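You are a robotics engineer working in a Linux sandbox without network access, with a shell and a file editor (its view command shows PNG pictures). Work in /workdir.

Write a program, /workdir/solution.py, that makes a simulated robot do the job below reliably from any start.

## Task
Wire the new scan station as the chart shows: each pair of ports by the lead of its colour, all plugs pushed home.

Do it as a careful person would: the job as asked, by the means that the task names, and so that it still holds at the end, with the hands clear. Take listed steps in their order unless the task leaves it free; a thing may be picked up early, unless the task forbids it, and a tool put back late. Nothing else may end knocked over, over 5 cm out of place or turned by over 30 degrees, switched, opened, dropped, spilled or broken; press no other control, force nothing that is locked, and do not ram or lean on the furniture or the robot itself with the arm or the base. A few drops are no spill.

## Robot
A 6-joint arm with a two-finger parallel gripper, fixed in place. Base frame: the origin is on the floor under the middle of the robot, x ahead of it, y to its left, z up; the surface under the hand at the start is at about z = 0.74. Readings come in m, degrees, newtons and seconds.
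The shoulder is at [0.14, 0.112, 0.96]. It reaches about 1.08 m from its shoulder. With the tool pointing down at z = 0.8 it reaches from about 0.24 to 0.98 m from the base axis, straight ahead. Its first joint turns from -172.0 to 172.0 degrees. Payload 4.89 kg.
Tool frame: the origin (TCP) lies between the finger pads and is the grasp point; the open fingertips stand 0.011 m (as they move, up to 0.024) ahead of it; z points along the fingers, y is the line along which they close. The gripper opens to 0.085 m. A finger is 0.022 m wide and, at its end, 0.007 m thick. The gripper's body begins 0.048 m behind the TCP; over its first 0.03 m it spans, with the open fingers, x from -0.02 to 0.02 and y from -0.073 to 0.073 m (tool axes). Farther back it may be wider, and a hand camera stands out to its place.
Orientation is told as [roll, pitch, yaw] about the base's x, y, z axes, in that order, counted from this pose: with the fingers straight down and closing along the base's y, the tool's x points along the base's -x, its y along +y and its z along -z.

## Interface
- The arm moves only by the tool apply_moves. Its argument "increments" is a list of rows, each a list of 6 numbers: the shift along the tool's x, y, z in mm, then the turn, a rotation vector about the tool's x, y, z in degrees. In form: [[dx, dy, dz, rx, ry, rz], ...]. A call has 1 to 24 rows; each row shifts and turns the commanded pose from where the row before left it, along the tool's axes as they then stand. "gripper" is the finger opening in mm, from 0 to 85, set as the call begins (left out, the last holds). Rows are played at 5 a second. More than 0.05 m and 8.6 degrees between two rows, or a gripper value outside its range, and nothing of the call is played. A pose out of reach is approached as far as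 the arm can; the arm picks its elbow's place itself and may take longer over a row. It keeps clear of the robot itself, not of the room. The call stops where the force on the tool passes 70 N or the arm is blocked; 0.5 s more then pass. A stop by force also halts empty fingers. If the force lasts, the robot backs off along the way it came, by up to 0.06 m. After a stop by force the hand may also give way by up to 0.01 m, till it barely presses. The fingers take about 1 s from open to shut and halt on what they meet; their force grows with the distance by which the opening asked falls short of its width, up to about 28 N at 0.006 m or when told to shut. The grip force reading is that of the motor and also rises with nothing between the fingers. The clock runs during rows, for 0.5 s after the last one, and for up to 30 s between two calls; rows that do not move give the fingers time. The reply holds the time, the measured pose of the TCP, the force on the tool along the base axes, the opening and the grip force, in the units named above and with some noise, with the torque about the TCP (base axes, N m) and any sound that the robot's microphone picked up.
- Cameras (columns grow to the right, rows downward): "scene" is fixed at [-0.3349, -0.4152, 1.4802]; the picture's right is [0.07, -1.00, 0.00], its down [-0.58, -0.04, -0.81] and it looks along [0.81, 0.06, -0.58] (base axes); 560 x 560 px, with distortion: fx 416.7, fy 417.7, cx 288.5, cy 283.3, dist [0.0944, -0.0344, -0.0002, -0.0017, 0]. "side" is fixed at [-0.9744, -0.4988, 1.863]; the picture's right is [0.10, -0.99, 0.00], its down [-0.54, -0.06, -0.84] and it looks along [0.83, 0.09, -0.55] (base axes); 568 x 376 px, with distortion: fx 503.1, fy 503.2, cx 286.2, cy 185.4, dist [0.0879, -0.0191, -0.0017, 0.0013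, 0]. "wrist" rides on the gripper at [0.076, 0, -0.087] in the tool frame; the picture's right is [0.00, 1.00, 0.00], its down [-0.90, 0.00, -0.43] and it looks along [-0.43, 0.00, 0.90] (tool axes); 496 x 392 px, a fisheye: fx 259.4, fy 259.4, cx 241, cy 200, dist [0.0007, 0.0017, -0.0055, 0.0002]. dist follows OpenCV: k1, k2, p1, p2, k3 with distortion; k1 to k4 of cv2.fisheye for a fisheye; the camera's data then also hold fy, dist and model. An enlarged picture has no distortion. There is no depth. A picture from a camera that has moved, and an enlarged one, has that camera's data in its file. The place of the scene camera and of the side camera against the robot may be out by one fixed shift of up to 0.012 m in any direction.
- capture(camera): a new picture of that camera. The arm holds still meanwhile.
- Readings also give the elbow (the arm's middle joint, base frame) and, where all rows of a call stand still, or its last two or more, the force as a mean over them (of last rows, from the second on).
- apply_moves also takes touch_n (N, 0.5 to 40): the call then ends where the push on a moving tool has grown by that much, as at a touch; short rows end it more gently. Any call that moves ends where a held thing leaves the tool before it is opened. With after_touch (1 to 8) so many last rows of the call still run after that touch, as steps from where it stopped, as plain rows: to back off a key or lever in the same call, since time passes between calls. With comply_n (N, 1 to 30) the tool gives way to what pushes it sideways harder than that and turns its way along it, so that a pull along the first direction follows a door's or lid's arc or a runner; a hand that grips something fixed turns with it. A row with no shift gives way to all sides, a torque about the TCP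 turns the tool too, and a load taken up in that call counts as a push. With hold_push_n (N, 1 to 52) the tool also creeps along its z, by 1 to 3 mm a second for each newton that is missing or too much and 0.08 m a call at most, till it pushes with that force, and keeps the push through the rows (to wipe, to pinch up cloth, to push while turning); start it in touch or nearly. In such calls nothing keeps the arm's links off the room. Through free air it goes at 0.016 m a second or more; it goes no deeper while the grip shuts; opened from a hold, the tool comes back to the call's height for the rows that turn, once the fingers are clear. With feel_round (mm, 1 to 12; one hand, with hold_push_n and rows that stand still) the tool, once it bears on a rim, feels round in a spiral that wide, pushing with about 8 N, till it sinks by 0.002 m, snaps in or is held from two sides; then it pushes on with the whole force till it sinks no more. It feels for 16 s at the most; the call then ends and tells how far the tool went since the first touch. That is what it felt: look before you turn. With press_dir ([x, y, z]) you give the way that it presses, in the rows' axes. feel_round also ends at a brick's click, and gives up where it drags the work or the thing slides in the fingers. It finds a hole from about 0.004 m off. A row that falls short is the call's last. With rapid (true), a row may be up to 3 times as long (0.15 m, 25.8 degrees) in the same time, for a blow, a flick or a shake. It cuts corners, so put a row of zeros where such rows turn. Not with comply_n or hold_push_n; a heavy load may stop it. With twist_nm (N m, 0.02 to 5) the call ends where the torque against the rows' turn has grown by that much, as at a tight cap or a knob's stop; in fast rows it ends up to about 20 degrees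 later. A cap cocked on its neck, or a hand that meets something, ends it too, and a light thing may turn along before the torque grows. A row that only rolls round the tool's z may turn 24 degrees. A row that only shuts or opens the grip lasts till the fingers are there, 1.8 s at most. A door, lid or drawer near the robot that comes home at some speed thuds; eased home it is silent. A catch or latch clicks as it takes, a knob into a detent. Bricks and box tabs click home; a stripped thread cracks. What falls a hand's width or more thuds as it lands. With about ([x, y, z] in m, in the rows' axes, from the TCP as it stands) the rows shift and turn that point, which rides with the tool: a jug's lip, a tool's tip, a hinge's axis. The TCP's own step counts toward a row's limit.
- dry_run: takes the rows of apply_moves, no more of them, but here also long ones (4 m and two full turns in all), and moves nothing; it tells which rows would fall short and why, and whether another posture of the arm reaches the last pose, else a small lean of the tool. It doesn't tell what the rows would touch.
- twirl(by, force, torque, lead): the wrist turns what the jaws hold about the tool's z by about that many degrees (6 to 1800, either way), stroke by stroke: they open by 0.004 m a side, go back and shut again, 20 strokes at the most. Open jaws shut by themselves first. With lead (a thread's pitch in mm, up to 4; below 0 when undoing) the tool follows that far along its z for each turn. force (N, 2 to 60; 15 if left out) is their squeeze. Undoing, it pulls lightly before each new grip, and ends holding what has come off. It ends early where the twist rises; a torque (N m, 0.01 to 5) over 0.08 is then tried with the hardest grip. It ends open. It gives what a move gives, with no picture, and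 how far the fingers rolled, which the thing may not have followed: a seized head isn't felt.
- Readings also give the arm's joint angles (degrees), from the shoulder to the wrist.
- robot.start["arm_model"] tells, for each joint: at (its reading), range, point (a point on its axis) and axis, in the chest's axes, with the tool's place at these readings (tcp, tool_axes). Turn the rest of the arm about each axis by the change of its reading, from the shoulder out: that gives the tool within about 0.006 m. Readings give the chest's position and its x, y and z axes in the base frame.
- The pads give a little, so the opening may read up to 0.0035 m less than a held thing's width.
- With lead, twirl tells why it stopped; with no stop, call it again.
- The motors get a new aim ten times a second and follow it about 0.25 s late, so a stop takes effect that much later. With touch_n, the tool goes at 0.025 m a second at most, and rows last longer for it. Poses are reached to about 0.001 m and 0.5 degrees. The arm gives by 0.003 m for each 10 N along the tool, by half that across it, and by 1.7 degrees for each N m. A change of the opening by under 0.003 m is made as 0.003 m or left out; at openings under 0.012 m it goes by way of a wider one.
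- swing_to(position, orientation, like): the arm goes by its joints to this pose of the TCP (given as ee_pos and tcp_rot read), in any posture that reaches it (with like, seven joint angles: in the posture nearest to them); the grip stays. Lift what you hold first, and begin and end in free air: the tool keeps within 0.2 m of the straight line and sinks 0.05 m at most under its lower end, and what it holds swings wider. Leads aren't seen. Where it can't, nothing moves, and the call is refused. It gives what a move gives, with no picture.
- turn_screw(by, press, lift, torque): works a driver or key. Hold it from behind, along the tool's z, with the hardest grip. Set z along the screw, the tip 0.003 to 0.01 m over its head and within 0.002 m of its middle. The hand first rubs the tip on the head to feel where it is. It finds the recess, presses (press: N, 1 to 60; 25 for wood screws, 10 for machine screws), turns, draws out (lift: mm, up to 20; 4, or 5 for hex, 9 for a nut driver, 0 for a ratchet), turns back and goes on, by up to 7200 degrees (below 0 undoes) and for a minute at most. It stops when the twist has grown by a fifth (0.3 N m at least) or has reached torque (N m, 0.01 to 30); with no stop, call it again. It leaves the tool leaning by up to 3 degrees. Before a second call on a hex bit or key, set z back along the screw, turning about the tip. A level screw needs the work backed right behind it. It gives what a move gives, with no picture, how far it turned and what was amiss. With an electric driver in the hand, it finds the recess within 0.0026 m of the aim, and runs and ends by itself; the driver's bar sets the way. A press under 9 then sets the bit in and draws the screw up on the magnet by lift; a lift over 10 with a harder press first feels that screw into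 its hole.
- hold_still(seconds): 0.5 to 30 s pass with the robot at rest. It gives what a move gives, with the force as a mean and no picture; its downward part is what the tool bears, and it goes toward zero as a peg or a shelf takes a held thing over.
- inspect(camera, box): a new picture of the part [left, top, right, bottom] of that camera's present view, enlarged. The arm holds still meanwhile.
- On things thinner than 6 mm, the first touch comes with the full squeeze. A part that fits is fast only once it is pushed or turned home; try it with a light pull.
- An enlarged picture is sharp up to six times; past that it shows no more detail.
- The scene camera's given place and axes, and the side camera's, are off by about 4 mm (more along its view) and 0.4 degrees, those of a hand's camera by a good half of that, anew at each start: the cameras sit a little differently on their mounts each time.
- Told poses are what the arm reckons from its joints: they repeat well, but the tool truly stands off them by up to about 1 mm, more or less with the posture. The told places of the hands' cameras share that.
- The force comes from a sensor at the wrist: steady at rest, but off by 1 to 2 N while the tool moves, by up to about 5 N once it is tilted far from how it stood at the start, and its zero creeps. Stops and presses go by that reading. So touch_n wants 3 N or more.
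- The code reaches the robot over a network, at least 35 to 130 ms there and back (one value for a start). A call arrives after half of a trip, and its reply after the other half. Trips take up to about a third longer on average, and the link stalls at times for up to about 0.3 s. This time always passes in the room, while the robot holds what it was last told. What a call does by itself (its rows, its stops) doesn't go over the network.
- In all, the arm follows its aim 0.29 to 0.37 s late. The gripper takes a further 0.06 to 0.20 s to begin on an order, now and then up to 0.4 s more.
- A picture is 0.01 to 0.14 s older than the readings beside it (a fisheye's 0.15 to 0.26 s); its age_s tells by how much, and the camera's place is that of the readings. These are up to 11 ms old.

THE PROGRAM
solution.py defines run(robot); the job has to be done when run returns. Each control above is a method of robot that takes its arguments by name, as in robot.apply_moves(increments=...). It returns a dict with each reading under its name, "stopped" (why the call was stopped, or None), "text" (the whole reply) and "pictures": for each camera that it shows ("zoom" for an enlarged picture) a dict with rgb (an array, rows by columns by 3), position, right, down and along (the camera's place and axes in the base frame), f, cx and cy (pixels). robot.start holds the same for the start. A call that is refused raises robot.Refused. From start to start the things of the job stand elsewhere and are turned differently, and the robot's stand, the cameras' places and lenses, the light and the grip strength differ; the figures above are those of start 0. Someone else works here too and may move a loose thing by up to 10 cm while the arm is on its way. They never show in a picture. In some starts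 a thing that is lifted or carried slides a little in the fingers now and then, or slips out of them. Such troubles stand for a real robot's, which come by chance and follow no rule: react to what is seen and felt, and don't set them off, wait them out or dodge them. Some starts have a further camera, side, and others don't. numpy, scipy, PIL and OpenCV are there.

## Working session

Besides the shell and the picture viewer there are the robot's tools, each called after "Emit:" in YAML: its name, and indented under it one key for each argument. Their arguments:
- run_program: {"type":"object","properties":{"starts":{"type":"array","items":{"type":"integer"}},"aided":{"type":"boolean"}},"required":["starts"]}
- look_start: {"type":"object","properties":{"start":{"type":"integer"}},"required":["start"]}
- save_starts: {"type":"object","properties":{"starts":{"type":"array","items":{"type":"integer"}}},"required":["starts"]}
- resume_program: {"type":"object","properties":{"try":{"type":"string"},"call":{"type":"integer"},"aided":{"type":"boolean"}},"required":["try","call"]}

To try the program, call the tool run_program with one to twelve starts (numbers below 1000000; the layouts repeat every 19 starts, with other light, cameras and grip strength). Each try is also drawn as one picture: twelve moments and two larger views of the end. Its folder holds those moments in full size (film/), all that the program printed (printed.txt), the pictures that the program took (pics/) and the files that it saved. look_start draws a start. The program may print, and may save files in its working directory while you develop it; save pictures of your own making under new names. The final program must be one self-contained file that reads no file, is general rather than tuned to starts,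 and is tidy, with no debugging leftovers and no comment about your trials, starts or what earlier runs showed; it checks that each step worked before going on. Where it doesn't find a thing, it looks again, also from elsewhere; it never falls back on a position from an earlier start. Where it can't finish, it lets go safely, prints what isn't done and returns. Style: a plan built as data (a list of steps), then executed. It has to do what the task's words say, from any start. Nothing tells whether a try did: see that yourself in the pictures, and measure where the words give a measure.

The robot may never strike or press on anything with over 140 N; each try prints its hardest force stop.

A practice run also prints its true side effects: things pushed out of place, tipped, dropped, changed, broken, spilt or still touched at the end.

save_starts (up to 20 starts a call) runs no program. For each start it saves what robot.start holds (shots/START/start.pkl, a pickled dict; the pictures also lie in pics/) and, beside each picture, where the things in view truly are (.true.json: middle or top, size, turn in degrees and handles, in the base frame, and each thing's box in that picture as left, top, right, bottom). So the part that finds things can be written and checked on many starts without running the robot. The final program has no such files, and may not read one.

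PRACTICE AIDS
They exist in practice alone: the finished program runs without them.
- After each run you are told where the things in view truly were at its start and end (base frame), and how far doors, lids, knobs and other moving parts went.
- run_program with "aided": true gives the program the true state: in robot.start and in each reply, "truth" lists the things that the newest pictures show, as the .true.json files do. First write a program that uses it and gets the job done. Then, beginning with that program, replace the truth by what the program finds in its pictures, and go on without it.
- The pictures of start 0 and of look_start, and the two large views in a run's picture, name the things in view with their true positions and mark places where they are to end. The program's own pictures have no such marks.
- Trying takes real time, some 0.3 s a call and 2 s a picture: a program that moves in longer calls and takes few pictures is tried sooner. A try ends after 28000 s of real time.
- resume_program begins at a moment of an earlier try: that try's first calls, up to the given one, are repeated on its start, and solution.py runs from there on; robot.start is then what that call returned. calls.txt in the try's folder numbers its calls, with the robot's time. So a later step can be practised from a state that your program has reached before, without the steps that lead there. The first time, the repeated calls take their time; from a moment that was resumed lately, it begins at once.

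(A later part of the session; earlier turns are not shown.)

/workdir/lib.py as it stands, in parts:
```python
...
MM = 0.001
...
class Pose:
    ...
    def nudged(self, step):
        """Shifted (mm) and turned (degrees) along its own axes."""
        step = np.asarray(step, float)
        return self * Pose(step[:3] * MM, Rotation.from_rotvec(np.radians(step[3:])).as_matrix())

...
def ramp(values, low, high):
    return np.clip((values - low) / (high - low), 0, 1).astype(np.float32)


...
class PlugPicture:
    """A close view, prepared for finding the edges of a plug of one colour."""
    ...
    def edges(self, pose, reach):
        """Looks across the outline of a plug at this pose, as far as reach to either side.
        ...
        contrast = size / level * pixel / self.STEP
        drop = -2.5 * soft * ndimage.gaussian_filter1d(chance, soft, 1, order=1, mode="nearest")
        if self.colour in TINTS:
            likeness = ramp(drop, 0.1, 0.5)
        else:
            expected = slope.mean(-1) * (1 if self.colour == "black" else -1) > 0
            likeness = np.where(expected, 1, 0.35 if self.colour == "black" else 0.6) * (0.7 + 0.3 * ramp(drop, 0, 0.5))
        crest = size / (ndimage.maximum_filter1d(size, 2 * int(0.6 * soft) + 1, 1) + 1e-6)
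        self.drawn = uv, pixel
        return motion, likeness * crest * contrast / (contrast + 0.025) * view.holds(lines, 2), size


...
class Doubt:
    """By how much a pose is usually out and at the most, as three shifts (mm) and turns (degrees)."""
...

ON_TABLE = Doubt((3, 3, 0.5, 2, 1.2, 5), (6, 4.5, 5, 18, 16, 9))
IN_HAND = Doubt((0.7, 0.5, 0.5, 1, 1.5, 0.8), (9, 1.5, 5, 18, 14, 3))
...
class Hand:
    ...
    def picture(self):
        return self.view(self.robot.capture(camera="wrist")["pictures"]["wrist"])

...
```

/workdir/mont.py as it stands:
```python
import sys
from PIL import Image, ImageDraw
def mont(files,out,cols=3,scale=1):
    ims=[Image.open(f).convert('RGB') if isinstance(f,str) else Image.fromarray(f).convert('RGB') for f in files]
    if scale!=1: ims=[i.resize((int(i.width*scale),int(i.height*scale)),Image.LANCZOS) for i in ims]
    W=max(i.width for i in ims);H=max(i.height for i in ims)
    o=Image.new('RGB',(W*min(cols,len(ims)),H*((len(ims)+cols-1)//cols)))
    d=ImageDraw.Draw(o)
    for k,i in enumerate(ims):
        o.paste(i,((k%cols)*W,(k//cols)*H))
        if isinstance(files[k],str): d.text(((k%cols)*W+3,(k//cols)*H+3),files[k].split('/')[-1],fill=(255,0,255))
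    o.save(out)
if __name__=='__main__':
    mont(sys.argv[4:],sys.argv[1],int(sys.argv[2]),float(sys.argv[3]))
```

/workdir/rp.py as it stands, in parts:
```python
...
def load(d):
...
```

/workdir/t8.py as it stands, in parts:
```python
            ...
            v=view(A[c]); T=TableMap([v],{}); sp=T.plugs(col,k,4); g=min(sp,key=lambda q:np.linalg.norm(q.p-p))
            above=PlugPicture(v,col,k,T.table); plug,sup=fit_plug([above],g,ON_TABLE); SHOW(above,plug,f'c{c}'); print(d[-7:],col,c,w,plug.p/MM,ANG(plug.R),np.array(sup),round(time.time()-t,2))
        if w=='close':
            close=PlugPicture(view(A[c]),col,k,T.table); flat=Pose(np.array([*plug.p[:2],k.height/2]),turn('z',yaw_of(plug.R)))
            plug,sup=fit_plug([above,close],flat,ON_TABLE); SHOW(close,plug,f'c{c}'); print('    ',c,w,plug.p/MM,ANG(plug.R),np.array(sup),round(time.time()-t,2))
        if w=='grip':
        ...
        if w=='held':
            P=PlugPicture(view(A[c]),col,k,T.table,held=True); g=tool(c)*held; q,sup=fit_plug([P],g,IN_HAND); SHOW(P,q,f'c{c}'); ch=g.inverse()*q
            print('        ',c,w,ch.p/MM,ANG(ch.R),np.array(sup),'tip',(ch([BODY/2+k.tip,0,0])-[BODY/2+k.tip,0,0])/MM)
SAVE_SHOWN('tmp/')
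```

```bash
cd /workdir; python3 - <<'E'
s=open('src/d_plugs.py').read()
a=s.index('ON_TABLE = Doubt')
s=s[:a]+'''FROM_ABOVE = Doubt((3, 3, 0.1, 0.3, 0.3, 5), (6, 4.5, 0, 0, 0, 9))
ON_TABLE = Doubt((1, 1, 0.5, 2, 1.2, 1.5), (4, 3, 5, 18, 16, 5))
IN_HAND = Doubt((0.7, 0.5, 0.5, 1, 1.5, 0.8), (9, 1.5, 5, 18, 14, 3))
IN_PORT = Doubt((2, 1, 0.2, 1, 2, 3), (9, 3, 0, 0, 6, 9))


def fit_plug(picture, prior, doubt):
    """Fits a plug's pose to its outline, first over grids of nudges and then finely.

    Returns the pose and the share of the outline that lies on an edge.
    """
    step, cell = np.zeros(6), PlugPicture.STEP

    def unusual(x):
        return np.log1p((x / doubt.usual) ** 2)

    for axes, counts, share in (((1, 5, 3), (31, 19, 7), 1), ((0, 2, 4), (45, 17, 17), 1),
                                ((1, 5, 3), (15, 11, 7), 0.3), ((0, 2, 4), (21, 13, 13), 0.25)):
        motion, likeness, _ = picture.edges(prior.nudged(step), 12 * MM * share)
        likeness = ndimage.maximum_filter1d(likeness, 5 if share == 1 else 2, 1)
        grid = list(itertools.product(*[np.unique(np.linspace(-share, share, count) * doubt.most[axis])
                                        for axis, count in zip(axes, counts)]))
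        nudges = np.zeros((len(grid), 6))
        nudges[:, axes] = grid
        length = likeness.shape[1]
        places = np.clip(np.rint(nudges @ motion.T / cell).astype(int) + length // 2, 0, length - 1)
        scores = likeness[np.arange(len(motion)), places].sum(1) - 0.8 * unusual(step + nudges).sum(1)
        step = step + nudges[np.argmax(scores)]
    loose = np.array(doubt.most) > 0
    for _ in range(2):
        motion, likeness, size = picture.edges(prior.nudged(step), 2.5 * MM)
        motion, each = motion * loose, np.arange(len(motion))
        offsets = np.arange(likeness.shape[1]) - likeness.shape[1] // 2
        best = np.clip(np.argmax(likeness * np.exp(-0.5 * (offsets / 5) ** 2), 1), 1, len(offsets) - 2)
        before, here, after = (size[each, best + k] for k in (-1, 0, 1))
        between = np.clip(0.5 * (before - after) / np.minimum(before - 2 * here + after, -1e-6), -1, 1)
        gaps, weights = (offsets[best] + between) * cell, ramp(likeness[each, best], 0.1, 0.5)

        def misfit(x):
            miss = (motion @ x - gaps) / (0.2 * MM)
            return np.r_[0.6 * weights * np.sign(miss) * np.sqrt(np.log1p(miss ** 2)),
                         np.sign(step + x) * np.sqrt(unusual(step + x))]

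        nudge = least_squares(misfit, np.zeros(6), max_nfev=30).x
        step = step + nudge
    fitting = weights * (abs(motion @ nudge - gaps) < 0.45 * MM)
    picture.part = fitting  # DEV
    return prior.nudged(step), fitting.mean()
'''
s=s.replace("        self.drawn = uv, pixel\n","        self.drawn = uv, pixel  # DEV\n")
open('src/d_plugs.py','w').write(s)
t=open('t8.py').read()
t=t.replace("fit_plug([above],g,ON_TABLE)","fit_plug(above,g,FROM_ABOVE)").replace("fit_plug([above,close],flat,ON_TABLE)","fit_plug(close,flat,ON_TABLE)").replace("fit_plug([P],g,IN_HAND)","fit_plug(P,g,IN_HAND)")
open('t8.py','w').write(t)
E
cat src/[a-z]_*.py > lib.py; python3 t8.py black,white
```

```text
_start0 black 125 above [-430.26  -55.23    6.5 ] [97.  0.  0.] 1.0 0.31
     127 close [-431.03  -54.78    5.72] [96.9 -0.3 -0.5] 1.0 0.1
         132 held [ 0.01 -0.86  0.13] [ 0.2 -0.4  0. ] 1.0 tip [ 0.01 -0.76  0.3 ]
         134 held [ 0.08 -0.94  0.13] [ 0.3 -0.8 -0.1] 0.9036238 tip [ 0.08 -0.83  0.47]
_start0 black 147 above [-349.66  -45.26    6.5 ] [104.8   0.    0. ] 0.9685382 0.27
     149 close [-351.01  -44.92    6.17] [105.1  -0.1  -0.7] 0.9205067 0.11
_start0 black 159 above [-349.71  -45.18    6.5 ] [104.7   0.    0. ] 0.9752744 0.24
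     161 close [-350.75  -45.03    6.09] [105.1   0.1  -0.8] 0.9357909 0.1
_start0 black 171 above [-349.77  -44.94    6.5 ] [104.8   0.    0. ] 0.9549933 0.24
     173 close [-350.84  -44.76    6.23] [105.1  -0.1  -0.8] 0.91690505 0.1
_start0 white 276 above [462.54 -79.88   5.5 ] [86.9  0.   0. ] 1.0 0.27
     278 close [461.81 -80.27   5.77] [86.8  0.1 -0.1] 1.0 0.1
         283 held [ 0.04 -0.85  0.03] [ 0.3 -0.3 -0.4] 0.9778778 tip [ 0.04 -0.72  0.16]
         285 held [-0.23 -0.75 -0.11] [ 0.2 -0.6 -0.4] 0.9873545 tip [-0.23 -0.66  0.11]
         293 held [-0.26 -0.85 -0.13] [ 0.3 -0.5 -0.2] 1.0 tip [-0.27 -0.74  0.08]
         302 held [-0.23 -0.65 -0.15] [ 0.3 -0.2 -0. ] 1.0 tip [-0.23 -0.52 -0.09]
_start0 white 314 above [377.97 -62.19   5.5 ] [50.  0.  0.] 0.86858034 0.26
     316 close [377.62 -62.72   5.88] [49.8  0.  -0.1] 0.89133894 0.1
         322 held [ 9.01 -0.56  2.92] [ 1.  -0.8  0.1] 0.8926054 tip [ 9.01 -0.18  3.24]
         324 held [11.17 -0.28  0.08] [ 1.5 -7.5 -0.1] 0.9877914 tip [10.96  0.3   3.07]
start14 black 135 above [-381.66  -85.26    6.5 ] [81.5  0.   0. ] 0.9593496 0.26
     137 close [-381.71  -83.28    4.11] [81.2 -0.4 -0.2] 1.0 0.1
start14 black 147 above [-381.61  -85.34    6.5 ] [81.5  0.   0. ] 1.0 0.26
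     149 close [-381.86  -83.24    4.27] [81.2 -0.5 -0.4] 1.0 0.1
         154 held [0.28 0.46 0.52] [ 0.  -0.4 -0.1] 1.0 tip [0.27 0.47 0.71]
         156 held [0.22 0.07 0.38] [-0.  -0.5 -0.1] 1.0 tip [0.22 0.06 0.59]
start14 black 166 above [-301.52  -97.22    6.5 ] [85.1  0.   0. ] 0.99206346 0.25
     168 close [-302.03  -94.96    4.02] [85.1 -0.7 -0.3] 1.0 0.1
         173 held [0.02 0.18 0.28] [-0.3 -1.7 -0. ] 0.94736844 tip [0.01 0.07 0.98]
         175 held [-0.02  0.5   0.21] [-0.2 -1.1 -0. ] 0.8797148 tip [-0.02  0.4   0.66]
start14 white 334 above [411.79 -41.1    5.5 ] [105.3   0.    0. ] 0.99978334 0.26
     336 close [411.57 -40.66   5.39] [105.5   0.7   0. ] 1.0 0.1
         341 held [-0.09 -0.1  -0.09] [ 0.  -0.1 -0.3] 0.93073 tip [-0.09 -0.1  -0.06]
         343 held [ 0.09  0.08 -0.05] [ 0.1  0.3 -0.2] 0.99084336 tip [ 0.09  0.13 -0.16]
start14 white 355 above [333.03 -61.33   5.5 ] [97.7  0.   0. ] 1.0 0.26
     357 close [332.8  -61.22   5.26] [97.5  1.  -0. ] 1.0 0.1
         362 held [0.4  0.21 0.24] [-0.1 -0.4 -0.1] 0.96586 tip [0.4  0.18 0.39]
         364 held [0.24 0.21 0.18] [ 0.2 -0.3  0.1] 0.99545014 tip [0.24 0.3  0.3 ]
```

```bash
cd /workdir; python3 - <<'E'
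s=open('src/d_plugs.py').read()
old=s[s.index("        def misfit(x):\n            miss = (motion @ x"):s.index("    picture.part = fitting")]
new='''        def misfit(x):
            miss = (motion @ x[:6] + x[6] * MM - gaps) / (0.2 * MM)
            return np.r_[0.6 * weights * np.sign(miss) * np.sqrt(np.log1p(miss ** 2)),
                         np.sign(step + x[:6]) * np.sqrt(unusual(step + x[:6])), x[6] / 0.2]

        *nudge, bloom = least_squares(misfit, np.zeros(7), max_nfev=40).x
        step = step + nudge
    fitting = weights * (abs(motion @ nudge + bloom * MM - gaps) < 0.45 * MM)
    picture.bloom = bloom  # DEV
'''
s=s.replace(old,new)
s=s.replace("5 if share == 1 else 2, 1)","5 if share == 1 else 3, 1)")
open('src/d_plugs.py','w').write(s)
t=open('t8.py').read()
t=t.replace("np.array(sup),round(time.time()-t,2))\n        if w=='grip'","round(float(sup),2),round(close.bloom,2))\n        if w=='grip'").replace("np.array(sup),'tip'","round(float(sup),2),round(P.bloom,2),'tip'").replace("np.array(sup),round(time.time()-t,2))","round(float(sup),2),round(above.bloom,2))")
open('t8.py','w').write(t)
E
cat src/[a-z]_*.py > lib.py; python3 t8.py
```

```text
_start0 red 28 above [-13.32 -60.84   6.5 ] [96.6  0.   0. ] 1.0 0.02
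     30 close [-14.08 -60.99   6.51] [96.5  0.2  0. ] 1.0 0.04
         35 held [ 0.03 -1.11  0.05] [ 0.2 -0.2 -0.1] 0.88 0.03 tip [ 0.03 -1.04  0.15]
         37 held [ 0.08 -0.59  0.1 ] [ 0.5 -0.4 -0.1] 1.0 0.03 tip [ 0.08 -0.37  0.28]
_start0 red 49 above [ 69.52 -92.35   6.5 ] [68.7  0.   0. ] 1.0 0.06
     51 close [ 69.29 -92.04   6.54] [68.8  3.3 -0.5] 1.0 0.07
         56 held [-0.1  -0.58  0.05] [ 0.2 -1.1  0.2] 1.0 0.03 tip [-0.11 -0.51  0.51]
         58 held [-0.39 -0.66 -0.06] [ 0.1 -0.8  0. ] 1.0 0.05 tip [-0.39 -0.6   0.28]
_start0 yellow 77 above [174.64 -70.62   7.  ] [66.7  0.   0. ] 1.0 -0.18
     79 close [173.74 -71.07   6.97] [66.5  0.4 -0.1] 1.0 0.02
         84 held [-0.07 -0.64 -0.03] [ 0.2  0.  -0.3] 1.0 0.02 tip [-0.07 -0.56 -0.04]
         86 held [-0.03 -0.97  0.08] [ 0.1 -0.8 -0.3] 1.0 0.02 tip [-0.03 -0.94  0.47]
_start0 yellow 97 above [247.23 -97.54   7.  ] [63.7  0.   0. ] 1.0 -0.19
     99 close [246.66 -98.09   7.  ] [63.8  0.2 -0.2] 1.0 0.04
         104 held [ 0.14 -0.39  0.13] [ 0.1 -0.2  0. ] 1.0 -0.0 tip [ 0.14 -0.32  0.23]
         106 held [ 0.1  -0.77  0.11] [-0.1 -0.3  0.1] 1.0 0.0 tip [ 0.1  -0.79  0.25]
_start0 black 125 above [-430.27  -55.21    6.5 ] [97.  0.  0.] 1.0 -0.05
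     127 close [-430.96  -55.36    6.4 ] [96.9 -0.3 -0.6] 1.0 -0.07
         132 held [-0.02 -0.86 -0.03] [0.2 0.3 0. ] 1.0 0.01 tip [-0.02 -0.76 -0.14]
         134 held [-0.01 -0.93  0.03] [ 0.3 -0.4 -0.1] 0.92 -0.04 tip [-0.01 -0.82  0.19]
_start0 black 147 above [-349.67  -45.26    6.5 ] [104.9   0.    0. ] 0.96 -0.09
     149 close [-350.94  -45.17    6.5 ] [105.   -0.2  -0.7] 0.92 -0.05
_start0 black 159 above [-349.72  -45.2     6.5 ] [104.9   0.    0. ] 0.97 -0.09
     161 close [-350.67  -45.29    6.43] [105.1   0.   -0.7] 0.94 -0.06
_start0 black 171 above [-349.79  -44.9     6.5 ] [104.9   0.    0. ] 0.96 -0.1
     173 close [-350.77  -44.95    6.47] [105.   -0.2  -0.8] 0.93 -0.05
_start0 green 183 above [ -41.97 -146.92    5.5 ] [106.4   0.    0. ] 1.0 0.04
     185 close [ -42.81 -146.85    5.5 ] [106.3   0.1   0. ] 1.0 0.01
         190 held [-0.03 -0.7  -0.01] [ 0.3  0.  -0.1] 1.0 0.03 tip [-0.03 -0.59 -0.03]
         192 held [ 0.05 -0.81  0.05] [ 0.2 -0.3 -0.2] 1.0 0.03 tip [ 0.04 -0.74  0.16]
_start0 green 202 above [ 59.58 -73.67   5.5 ] [104.3   0.    0. ] 1.0 -0.04
     204 close [ 58.72 -73.95   5.51] [104.3  -0.   -0.1] 1.0 0.04
         209 held [ 3.14 -0.83  0.15] [ 0.3 -0.5 -0.2] 0.91 0.04 tip [ 3.14 -0.69  0.36]
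         211 held [ 3.25 -0.78  0.12] [ 0.2 -0.5 -0.4] 1.0 0.01 tip [ 3.25 -0.7   0.31]
_start0 blue 229 above [-236.86  -94.61    5.5 ] [63.4  0.   0. ] 1.0 -0.01
     231 close [-237.1   -94.97    5.41] [63.4  0.3 -0.6] 1.0 0.01
         236 held [-0.43 -0.45 -0.12] [ 0.4 -0.4  0.1] 1.0 0.04 tip [-0.43 -0.28  0.03]
         238 held [-0.13 -0.5  -0.03] [ 0.1 -0.3 -0.1] 1.0 0.03 tip [-0.13 -0.45  0.08]
_start0 blue 250 above [-165.67 -130.82    5.5 ] [63.2  0.   0. ] 0.82 -0.02
     252 close [-165.86 -131.19    5.46] [63.2  0.2 -0.8] 0.95 0.03
         257 held [ 0.27 -0.4   0.19] [ 0.2 -0.4 -0.1] 0.88 0.03 tip [ 0.27 -0.33  0.33]
         259 held [ 0.1  -0.49  0.12] [ 0.  -0.3 -0.2] 0.84 0.04 tip [ 0.1  -0.49  0.26]
_start0 white 276 above [462.55 -79.74   5.5 ] [86.8  0.   0. ] 1.0 -0.19
     278 close [461.83 -80.05   5.53] [86.8  0.2 -0.1] 1.0 0.04
         283 held [ 0.05 -0.85  0.1 ] [ 0.3 -0.7 -0.4] 0.98 -0.01 tip [ 0.05 -0.73  0.37]
         285 held [-0.21 -0.75 -0.06] [ 0.2 -0.9 -0.4] 0.99 -0.0 tip [-0.21 -0.66  0.29]
         293 held [-0.23 -0.84 -0.08] [ 0.3 -0.8 -0.2] 1.0 -0.0 tip [-0.24 -0.73  0.25]
         302 held [-0.22 -0.66 -0.08] [ 0.3 -0.4 -0. ] 1.0 -0.01 tip [-0.22 -0.53  0.09]
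_start0 white 314 above [377.97 -61.97   5.5 ] [50.1  0.   0. ] 0.97 -0.26
     316 close [377.81 -62.5    5.54] [49.8  0.1 -0. ] 0.89 0.05
         322 held [ 6.93 -0.61  4.65] [0.8 0.  0.2] 0.89 -0.06 tip [ 6.93 -0.27  4.64]
         324 held [11.37 -0.25  0.05] [ 1.6 -8.  -0. ] 0.99 0.02 tip [11.14  0.37  3.26]
start14 red 28 above [-89.62 -39.36   6.5 ] [90.7  0.   0. ] 1.0 -0.04
     30 close [-89.97 -39.51   6.41] [90.5  0.6 -0.4] 1.0 -0.02
         35 held [-0.01  0.44 -0.05] [-0.   0.3 -0. ] 1.0 -0.02 tip [-0.01  0.42 -0.17]
         37 held [ 0.03  0.31 -0.04] [-0.   0.4 -0.1] 1.0 -0.04 tip [ 0.03  0.29 -0.21]
start14 red 49 above [-169.66  -40.71    6.5 ] [90.2  0.   0. ] 1.0 -0.08
     51 close [-169.86  -40.66    6.43] [90.2  0.8 -0.6] 1.0 -0.03
         56 held [-0.01  0.    0.01] [-0.2 -0.1 -0. ] 1.0 -0.01 tip [-0.01 -0.1   0.07]
         58 held [0.6  0.13 0.33] [-0.   0.1 -0. ] 1.0 -0.01 tip [0.6  0.11 0.3 ]
         68 held [0.33 0.26 0.27] [-0.2 -0.2 -0. ] 1.0 -0.01 tip [0.33 0.18 0.37]
start14 yellow 87 above [169.61 -70.     7.  ] [59.2  0.   0. ] 0.99 -0.17
     89 close [168.74 -69.74   6.92] [59.2  0.8 -0.1] 1.0 -0.03
         94 held [-0.17  0.42 -0.17] [ 0.   0.3 -0.2] 1.0 -0.04 tip [-0.17  0.44 -0.29]
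         96 held [0.01 0.18 0.01] [-0.1 -0.  -0.1] 1.0 -0.02 tip [0.01 0.15 0.02]
start14 yellow 107 above [ 238.61 -110.96    7.  ] [59.1  0.   0. ] 1.0 -0.15
     109 close [ 237.55 -110.94    6.86] [59.1  1.3 -0. ] 1.0 -0.02
         114 held [-0.03  0.43 -0.01] [-0.  -0.2 -0. ] 1.0 -0.03 tip [-0.03  0.41  0.11]
         116 held [-0.14  0.13 -0.06] [-0.1 -0.1 -0. ] 1.0 -0.02 tip [-0.14  0.08 -0.01]
start14 black 135 above [-381.7   -85.12    6.5 ] [81.5  0.   0. ] 1.0 -0.19
     137 close [-381.98  -84.9     6.28] [81.1  0.4 -0.2] 1.0 -0.13
start14 black 147 above [-381.61  -85.2     6.5 ] [81.5  0.   0. ] 1.0 -0.19
     149 close [-382.09  -84.73    6.36] [81.1  0.3 -0.4] 1.0 -0.13
         154 held [ 0.05  0.45 -0.04] [ 0.   0.6 -0.1] 1.0 -0.02 tip [ 0.05  0.46 -0.29]
         156 held [-0.06  0.07 -0.12] [-0.   0.7 -0.1] 0.97 -0.02 tip [-0.06  0.06 -0.4 ]
start14 black 166 above [-301.51  -97.16    6.5 ] [85.1  0.   0. ] 1.0 -0.09
     168 close [-302.21  -96.92    6.31] [85.1  0.2 -0.3] 1.0 -0.14
         173 held [0.15 0.17 0.02] [-0.3  0.3 -0. ] 0.95 -0.03 tip [ 0.15  0.07 -0.09]
         175 held [ 0.09  0.49 -0.04] [-0.3  0.6 -0. ] 0.93 -0.03 tip [ 0.09  0.38 -0.29]
start14 green 195 above [-50.71 -91.68   5.5 ] [76.1  0.   0. ] 1.0 0.01
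     197 close [-51.59 -91.51   5.39] [76.2  0.8  0. ] 1.0 -0.02
         202 held [0.15 0.08 0.07] [0.  0.1 0. ] 1.0 -0.01 tip [0.15 0.09 0.05]
         204 held [0.25 0.08 0.1 ] [-0.1  0.   0.1] 1.0 -0.01 tip [0.25 0.02 0.09]
start14 green 214 above [ 55.47 -79.31   5.5 ] [96.6  0.   0. ] 0.97 0.03
     216 close [ 55.39 -79.1    5.51] [96.6  1.4  0.2] 1.0 0.02
         221 held [0.41 0.13 0.23] [-0.2 -0.3  0.1] 0.87 -0.03 tip [0.41 0.07 0.35]
         223 held [0.67 0.09 0.22] [-0.4 -0.1 -0. ] 1.0 -0.02 tip [ 0.67 -0.06  0.25]
start14 blue 240 above [-146.72 -112.76    5.5 ] [95.2  0.   0. ] 0.71 -0.03
     242 close [-146.79 -112.51    5.52] [95.2  1.   0.1] 1.0 -0.0
start14 blue 254 above [-146.63 -112.55    5.5 ] [94.8  0.   0. ] 0.82 -0.09
     256 close [-146.68 -112.65    5.43] [95.3  1.2  0. ] 1.0 -0.01
start14 blue 269 above [-146.31 -112.62    5.5 ] [94.9  0.   0. ] 0.88 -0.1
     271 close [-146.7  -112.97    5.38] [95.2  1.  -0. ] 1.0 -0.01
         277 held [0.84 0.25 0.25] [-0.4 -0.3 -0.5] 1.0 -0.02 tip [0.84 0.1  0.37]
         279 held [ 0.52 -0.03  0.17] [ 0.2  0.1 -0.3] 1.0 0.0 tip [0.52 0.05 0.12]
start14 blue 291 above [-240.39 -106.37    5.5 ] [66.6  0.   0. ] 0.96 -0.06
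     293 close [-241.24 -105.62    5.43] [66.4  0.6 -0.7] 0.88 -0.05
         298 held [4.19 0.38 0.11] [ 0.1 -5.5 -0.4] 0.9 0.03 tip [4.08 0.42 2.32]
         300 held [0.06 0.57 4.25] [-1.7 -9.6  1.9] 0.9 0.03 tip [-0.27 -0.13  8.07]
         307 held [0.08 1.29 4.59] [-0.4 -8.6  2.8] 0.89 0.06 tip [-0.18  1.13  8.03]
         315 held [0.33 0.36 2.07] [ -0.4 -12.7   0.3] 0.84 0.04 tip [-0.23  0.22  7.11]
start14 white 334 above [411.74 -40.99   5.5 ] [105.4   0.    0. ] 1.0 -0.13
     336 close [411.58 -40.72   5.45] [105.5   0.7   0. ] 1.0 -0.01
         341 held [-0.13 -0.1  -0.06] [-0.  -0.2 -0.3] 1.0 -0.03 tip [-0.13 -0.11  0.01]
         343 held [ 0.04  0.08 -0.01] [ 0.1  0.1 -0.2] 0.99 -0.04 tip [ 0.04  0.14 -0.05]
start14 white 355 above [333.   -61.18   5.5 ] [97.5  0.   0. ] 1.0 -0.16
     357 close [332.82 -61.35   5.41] [97.5  0.9 -0. ] 1.0 -0.02
         362 held [0.36 0.2  0.23] [-0.1 -0.2 -0.1] 0.96 -0.02 tip [0.36 0.17 0.32]
         364 held [0.22 0.21 0.16] [ 0.2 -0.2  0.1] 1.0 -0.02 tip [0.22 0.31 0.23]
```

```bash
cd /workdir; python3 - <<'E'
import rp
from mont import mont
L=rp.load('runs/008_start0'); L2=rp.load('runs/008_start14')
f=lambda L,c:list(L[c][2]['pictures'].values())[0]['file']
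mont([f(L,c) for c in (283,316,322,324)]+[f(L2,c) for c in (293,298,300,315)],'tmp/m.png',4,0.6)
from PIL import Image; print(Image.open(f(L,283)).size)
E
sed -n '/c274/,$p' runs/008_start0/printed.txt; for c in 320 321 323; do grep "^$c\b" runs/008_start0/calls.txt | cut -c1-300; done; head -3 runs/008_start0/calls.txt | cut -c1-400
```

```text
(496, 496)
[c274 t408]  spots white [0.92, 0.91]
[c274 t408] == white SCALE USB [462.  -82.    5.5] 82.5
[c276 t410]  spots white [0.94, 0.91]
[c276 t410]  above [461.41 -80.28   3.13] [86.3 -2.5  0.3] [0.95] moved [-0.59  1.72 -2.37]
[c278 t413]  close [461.53 -80.29   4.12] [86.5 -6.3 -1.6] [0.92 0.65]
[c280 t417]  landed True [0.52 0.53 0.04] [-0.42  0.42 -0.1 ]
[c281 t419]  grip 18.0 [-1.61  0.43 24.28]
[c283 t420]  held [ 1.96 -0.57  0.71] [ 0.6 -0.6  0. ] [0.6] tip [0.45 1.82 1.15]
[c285 t423]  held [-1.78  0.03 -0.7 ] [-0.1  1.  -0. ] [0.73] tip [-0.01 -1.79 -1.11]
[c285 t423]  port True [-0.33  0.    0.35]
[c286 t425]  at [ 0.03 -3.06 -0.18]
[c287 t427]  push [0.07 3.32 0.16] [-0.84 -4.95  0.6 ] False
[c288 t428]  push [-0.25  5.53  0.11] [ -1.75 -12.52   3.6 ] False
[c289 t430]  push [-0.18  6.4   0.09] [ -3.99 -24.68   3.6 ] False
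[c290 t432]  push [-0.25  8.4  -0.36] [ -3.78 -29.42   3.9 ] False
[c291 t434]  ease [-0.09  8.78 -0.06] [-1.92  9.68 -3.  ]
[c293 t435]  held [-0.04 -0.07 -0.01] [0.1 0.2 0. ] [0.79] tip [ 0.04 -0.04 -0.08]
[c293 t435]  port True [-0.33  0.    0.2 ]
[c295 t439]  at [-0.09 -3.05  0.35]
[c296 t441]  push [0.2  3.97 0.39] [-0.98 -6.37  1.3 ] False
[c297 t442]  push [-0.23  5.5   0.48] [ -2.38 -14.57   2.2 ] False
[c298 t444]  push [-0.26  6.92  0.32] [ -4.35 -25.6    6.  ] False
[c299 t446]  push [-0.09  8.93 -0.13] [ -3.   -29.07   5.4 ] False
[c300 t447]  ease [-0.28  8.92  0.06] [-0.43  6.93 -2.1 ]
[c302 t449]  held [-0.09  0.1   0.05] [-0.1  0.2  0. ] [0.79] tip [-0.06 -0.09 -0.05]
[c302 t449]  port True [-0.48  0.    0.22]
[c305 t454]  at [-0.54 -3.64 -0.52]
[c306 t456]  push [-0.13  3.68  0.63] [-0.77 -5.59  2.3 ] False
[c307 t458]  push [-0.13  5.49  0.12] [ -0.9  -13.79   3.3 ] False
[c308 t459]  push [-0.09  8.8   0.01] [ -0.33 -19.59   3.3 ] False
[c309 t461]  push [ 0.02 10.69 -0.89] [ -2.08 -28.29   4.2 ] True
[c310 t463]  ease [-0.08 10.18 -0.6 ] [ 1.19  7.71 -2.2 ]
[c312 t466] == white TERMINAL 2 [381.  -76.    5.5] 90.0
[c314 t468]  spots white [0.76]
[c314 t468]  above [376.97 -62.85   4.37] [49.  -2.1 -0.8] [0.9] moved [-4.03 13.15 -1.13]
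[c316 t472]  close [376.87 -62.94   5.83] [49.8 -2.3  4.7] [0.92 0.7 ]
[c319 t476]  landed True [-0.73 -0.3   0.44] [0.35 0.07 0.1 ]
[c320 t478]  grip 18.0 [-2.48 -0.86 22.75]
[c322 t480]  held [ 0.19 -0.5   0.01] [0.8 0.1 0. ] [0.15] tip [ 0.25  0.03 -0.01]
[c324 t485]  held [ 0.12 -0.38  0.04] [0.6 0.2 0. ] [0.24] tip [ 0.13  0.12 -0.06]
[c324 t485]  port True [-0.21  0.    0.36]
[c327 t489]  at [ 0.15 -4.03 -1.59]
[c328 t492]  push [-0.23  0.24 -0.85] [  0.44 -10.75   3.1 ] True
[c329 t493]  ease [-0.1   0.25 -0.84] [ 0.92 -1.48  2.3 ]
plugged 11 ['POWER A']
320 478.3 s apply_moves
321 480.2 s apply_moves
323 485.2 s apply_moves
1 5.0 s apply_moves
2 5.1 s capture
3 7.5 s apply_moves
```

View /workdir/tmp/m.png

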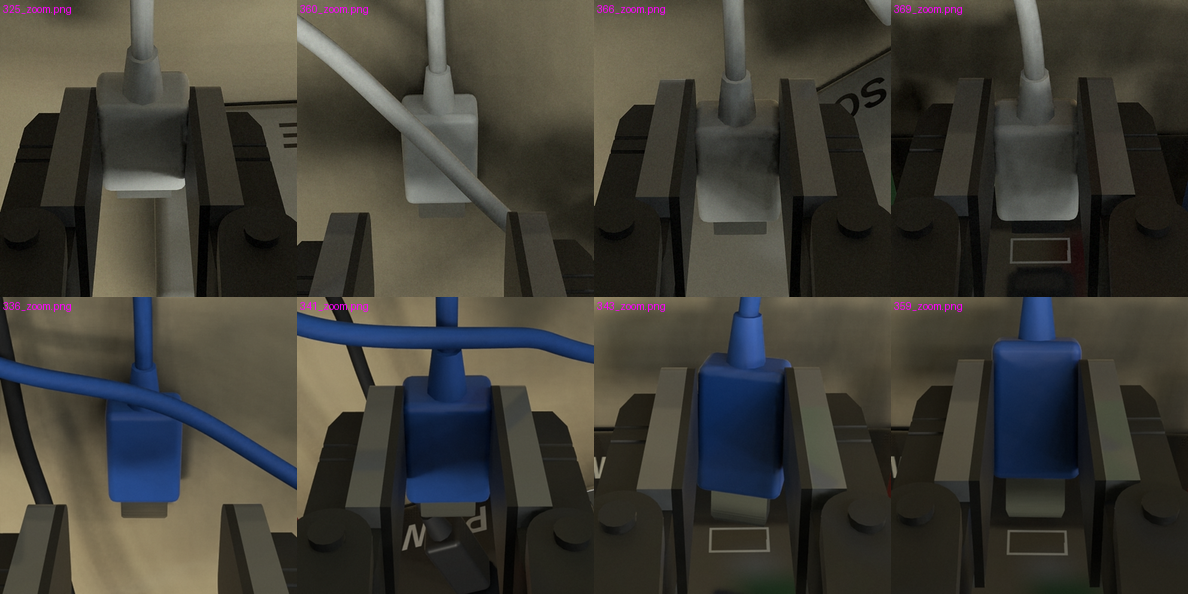

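```bash
cd /workdir; ls runs/005_start14/pics | head -40; cat runs/005_start14/printed.txt | head -30; grep -n "def run" -A45 runs/005_start14/solution.py | head -80; python3 - <<'E'
import json,glob
for f in glob.glob('shots/0/pics/*true.json'):
    for t in json.load(open(f))['things']:
        if 'lead' not in t['name'] and 'plug' not in t['name']: print(f[-22:],t)
E
```

```text
000_scene.json
000_scene.png
000_side.json
000_side.png
000_wrist.json
000_wrist.png
003_wrist.json
003_wrist.png
005_zoom.json
005_zoom.png
007_zoom.json
007_zoom.png
010_zoom.json
010_zoom.png
012_zoom.json
012_zoom.png
014_zoom.json
014_zoom.png
017_zoom.json
017_zoom.png
019_zoom.json
019_zoom.png
021_zoom.json
021_zoom.png
024_zoom.json
024_zoom.png
026_zoom.json
026_zoom.png
029_wrist.json
029_wrist.png
030_zoom.json
030_zoom.png
032_wrist.json
032_wrist.png
033_zoom.json
033_zoom.png
036_wrist.json
036_wrist.png
037_zoom.json
037_zoom.png
[c2 p1] rough [ 708. -532.  740.] -135.5 [ 700. -520.  740.] -135.5 0.51
[c4 p2] row [ 695.43 -525.62  740.  ] -134.9
[c6 p3] -0.11 [('POWER A', [0.5, 0.3]), ('POWER B', [0.4, 0.3]), ('TERMINAL DC', [0.4, 0.3]), ('TERMINAL 1', [0.4, 0.4]), ('TERMINAL 2', [0.5, 0.4])]
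[c8 p4] -0.25 [('PRINTER DC', [2.6, 1.7]), ('PRINTER USB', [2.1, 1.7]), ('POWER A', [1.4, 1.8]), ('POWER B', [1.2, 1.8])]
[c10 p5] -0.28 [('PRINTER DC', [0.5, 0.8]), ('PRINTER USB', [0.3, 0.8]), ('POWER A', [0.1, 0.8]), ('POWER B', [0.0, 0.8])]
[c12 p6] -0.15 [('POWER A', [-0.6, -0.4]), ('POWER B', [-0.6, -0.5]), ('TERMINAL DC', [-0.4, -0.6]), ('TERMINAL 1', [-0.1, -0.7]), ('TERMINAL 2', [0.2, -0.8]), ('TERMINAL 3', [0.5, -0.8])]
[c14 p7] 0.08 [('TERMINAL 1', [0.5, 0.3]), ('TERMINAL 2', [0.4, 0.3]), ('TERMINAL 3', [0.3, 0.3]), ('TERMINAL LAN', [0.3, 0.3]), ('NETWORK LAN', [0.3, 0.4])]
[c16 p8] 0.15 [('TERMINAL 1', [2.0, -0.8]), ('TERMINAL 2', [1.6, -0.7]), ('TERMINAL 3', [1.4, -0.6]), ('TERMINAL LAN', [1.2, -0.4]), ('NETWORK LAN', [1.0, -0.2]), ('SCANNER USB', [1.1, 0.0])]
[c18 p9] 0.27 [('NETWORK LAN', [-0.1, -0.6]), ('SCANNER USB', [0.2, -0.5]), ('SCALE USB', [0.7, -0.5])]
[c20 p10] 0.22 [('NETWORK LAN', [-0.5, -0.0]), ('SCANNER USB', [-0.2, -0.3])]
[c20 p10] station [ 696.71 -526.59  739.88] -135.02 fix [ 0.02 -0.11  1.49] [-0.23  0.11  0.1 ] [[-0.1, 0.1, -0.0], [-0.1, -0.0, -0.1], [0.1, -0.1, 0.0], [-0.1, 0.2, 0.2], [0.0, -0.3, -0.0], [0.0, 0.1, -0.1], [0.1, 0.1, 0.1], [0.0, -0.1, 0.0]]
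[c20 p10] mount [ 75.5  -0.6 -86.2]
426:def run(robot):
427-    hand = Hand(robot)
428-    station, score = rough_station([View(p) for p in robot.start["pictures"].values()])
429-    heading = yaw_of(station.R) + 90
430-    hand.go(hand.facing(station([0, -0.02, 0]), hand_axes(heading, 0), 0.55), opening=0.085)
431-    st2, score = rough_station([hand.picture()], station)
432-    dbg("rough", station.p/MM, yaw_of(station.R), st2.p/MM, yaw_of(st2.R), score)
433-    station = st2
434-    heading = yaw_of(station.R) + 90
435-    hand.go(hand.facing(station([0, 0, PORT_HEIGHT]), hand_axes(heading, 25), 0.3))
436-    view = hand.zoom(station([0, 0, PORT_HEIGHT]), 0.15)
437-    station = match_row(view, station)
438-    dbg("row", station.p/MM, yaw_of(station.R))
439-    heading = yaw_of(station.R) + 90
440-    views, sightings = [], []
441-    for x, swing, tilt in [(-0.11, 0, 20), (-0.25, 30, 15), (-0.285, 0, 20), (-0.15, -30, 40), (0.084, 0, 20), (0.15, 30, 40), (0.27, 0, 20), (0.22, -30, 15)]:
442-        aim = station([x, 0, PORT_HEIGHT])
443-        hand.go(hand.facing(aim, hand_axes(heading + swing, tilt), 0.26))
444-        view = hand.zoom(aim, 0.125)
445-        found = {port: find_port(view, station, port, 7 * MM) for port in PORTS}
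446-        views.append(view); sightings.append({port: view.pixels(p) for port, p in found.items() if p is not None})
447-        dbg(x, [(port.name, np.round((station.inverse()(p) - port_place(port))[::2] / MM, 1).tolist()) for port, p in found.items() if p is not None])
448-    station, hand.fix, shifts = adjust(station, views, sightings)
449-    dbg("station", station.p / MM, yaw_of(station.R), "fix", hand.fix.p / MM, np.degrees(Rotation.from_matrix(hand.fix.R).as_rotvec()), (shifts @ station.R / MM).round(1).tolist())
450-    dbg("mount", hand.mount.p / MM)
451-    heading = yaw_of(station.R) + 90
452-    # chart
453-    hand.go(hand.facing(station([0.3, 0.27, 0.18]), hand_axes(heading, 40), 0.5))
454-    hand.zoom(station([0.3, 0.27, 0.18]), 0.33)
455-    # survey
456-    for x in (0.33, 0.02, -0.3):
457-        aim = station([x, -0.15, 0])
458-        hand.go(hand.facing(aim, hand_axes(heading, 0), 0.45, -22))
459-        hand.picture()
460-        hand.zoom(aim, 0.2)
461-
462-
463-# DEV-ONLY recorder
464-import pickle as _pickle, time as _time
465-class _Rec:
466-    def __init__(s, robot):
467-        s.robot = robot; s.start = robot.start; s.Refused = robot.Refused; s.log = [("start", {}, s.strip(robot.start))]; s.last = robot.start; s.npic = 0
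468-    def strip(s, r):
469-        r = dict(r)
470-        if r.get("pictures"): r["pictures"] = {c: {k: v for k, v in p.items() if k != "rgb"} for c, p in r["pictures"].items()}
471-        return r
--
479:def run(robot):
480-    global REC
481-    REC = _Rec(robot)
482-    try:
483-        _run(REC)
484-    finally:
485-        if not getattr(robot, "offline", False):
486-            with open("log.pkl", "wb") as f: _pickle.dump(REC.log, f)
487-def dbg(*a):
488-    print(f"[c{len(REC.log) - 1} p{REC.npic}]", *[np.round(x, 2) if isinstance(x, (np.ndarray, float, np.floating)) else x for x in a])
```

```bash
cd /workdir; python3 mont.py tmp/m.png 2 1.0 runs/005_start{14,15,17,8}/pics/026_zoom.png; grep station runs/005_*/printed.txt | cut -c1-140; cat runs/005_start14/pics/026_zoom.json; python3 -c "
import PIL,cv2; from PIL import features; print(PIL.__version__,cv2.__version__,features.check('freetype2'))"
```

```text
runs/005_start14/printed.txt:[c20 p10] station [ 696.71 -526.59  739.88] -135.02 fix [ 0.02 -0.11  1.49] [-0.23  0.11  0.1 ] [[-0.1, 0.1, -0
runs/005_start15/printed.txt:[c20 p10] station [491.2  590.02 739.51] -45.03 fix [-1.12  0.8  -1.22] [0.11 0.21 0.11] [[0.2, -0.2, -0.2], [-
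runs/005_start17/printed.txt:[c20 p10] station [ 624.75 -385.34  739.92] -135.03 fix [ 2.17 -1.04  3.  ] [-0.03  0.02 -0.07] [[0.0, 0.1, -0.
runs/005_start8/printed.txt:[c20 p10] station [ 590.59 -490.63  739.8 ] -134.95 fix [ 0.98 -2.09 -2.68] [-0.02 -0.2  -0.21] [[0.0, -0.1, 0.1
{"position": [0.3517, -0.6061, 1.1256], "right": [0.7071, 0.7071, -0.0022], "down": [0.2941, -0.2913, 0.9103], "along": [0.6431, -0.6443, -0.414], "f": 322.7, "cx": 248.8, "cy": 248.8, "age_s": 0.221}12.3.0 4.12.0 TrueTraceback (most recent call last):
  File "/workdir/mont.py", line 14, in <module>
    mont(sys.argv[4:],sys.argv[1],int(sys.argv[2]),float(sys.argv[3]))
    ~~~~^^^^^^^^^^^^^^^^^^^^^^^^^^^^^^^^^^^^^^^^^^^^^^^^^^^^^^^^^^^^^^
  File "/workdir/mont.py", line 4, in mont
    ims=[Image.open(f).convert('RGB') if isinstance(f,str) else Image.fromarray(f).convert('RGB') for f in files]
         ~~~~~~~~~~^^^
    fp = builtins.open(filename, "rb")
FileNotFoundError: [Errno 2] No such file or directory: 'runs/005_start8/pics/026_zoom.png'
```

View /workdir/tmp/m.png

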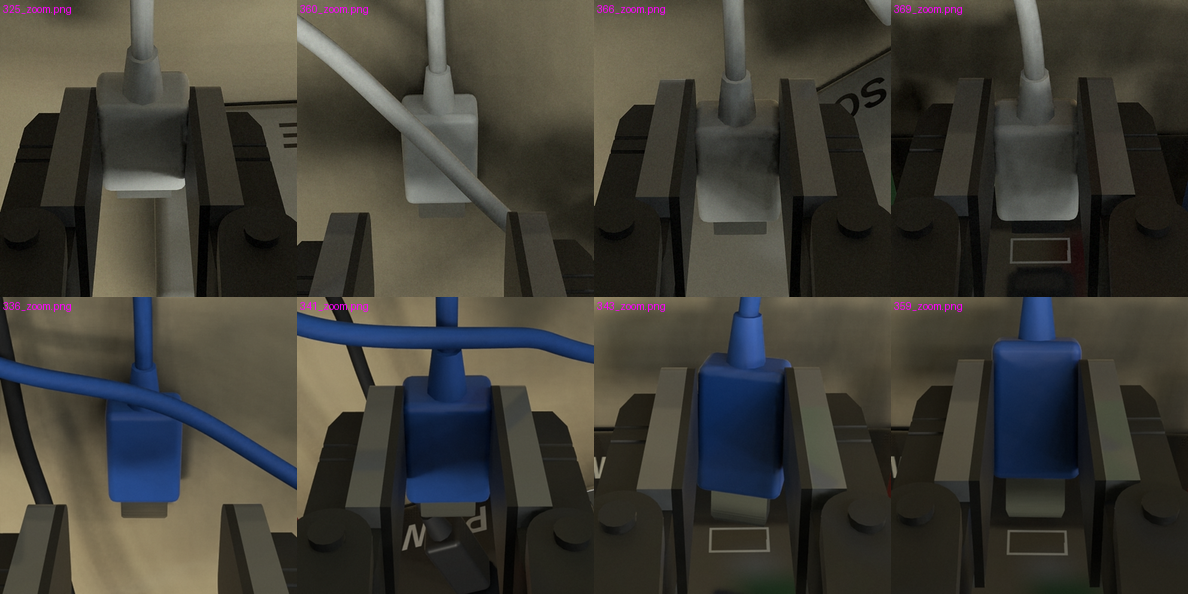

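```bash
cd /workdir; ls runs/005_start8/pics/*.png | tail -8; python3 mont.py tmp/m.png 3 1.2 runs/005_start{14,15,17}/pics/026_zoom.png
```

```text
runs/005_start8/pics/024_zoom.png
runs/005_start8/pics/027_zoom.png
runs/005_start8/pics/029_wrist.png
runs/005_start8/pics/031_zoom.png
runs/005_start8/pics/033_wrist.png
runs/005_start8/pics/034_zoom.png
runs/005_start8/pics/037_wrist.png
runs/005_start8/pics/038_zoom.png
```

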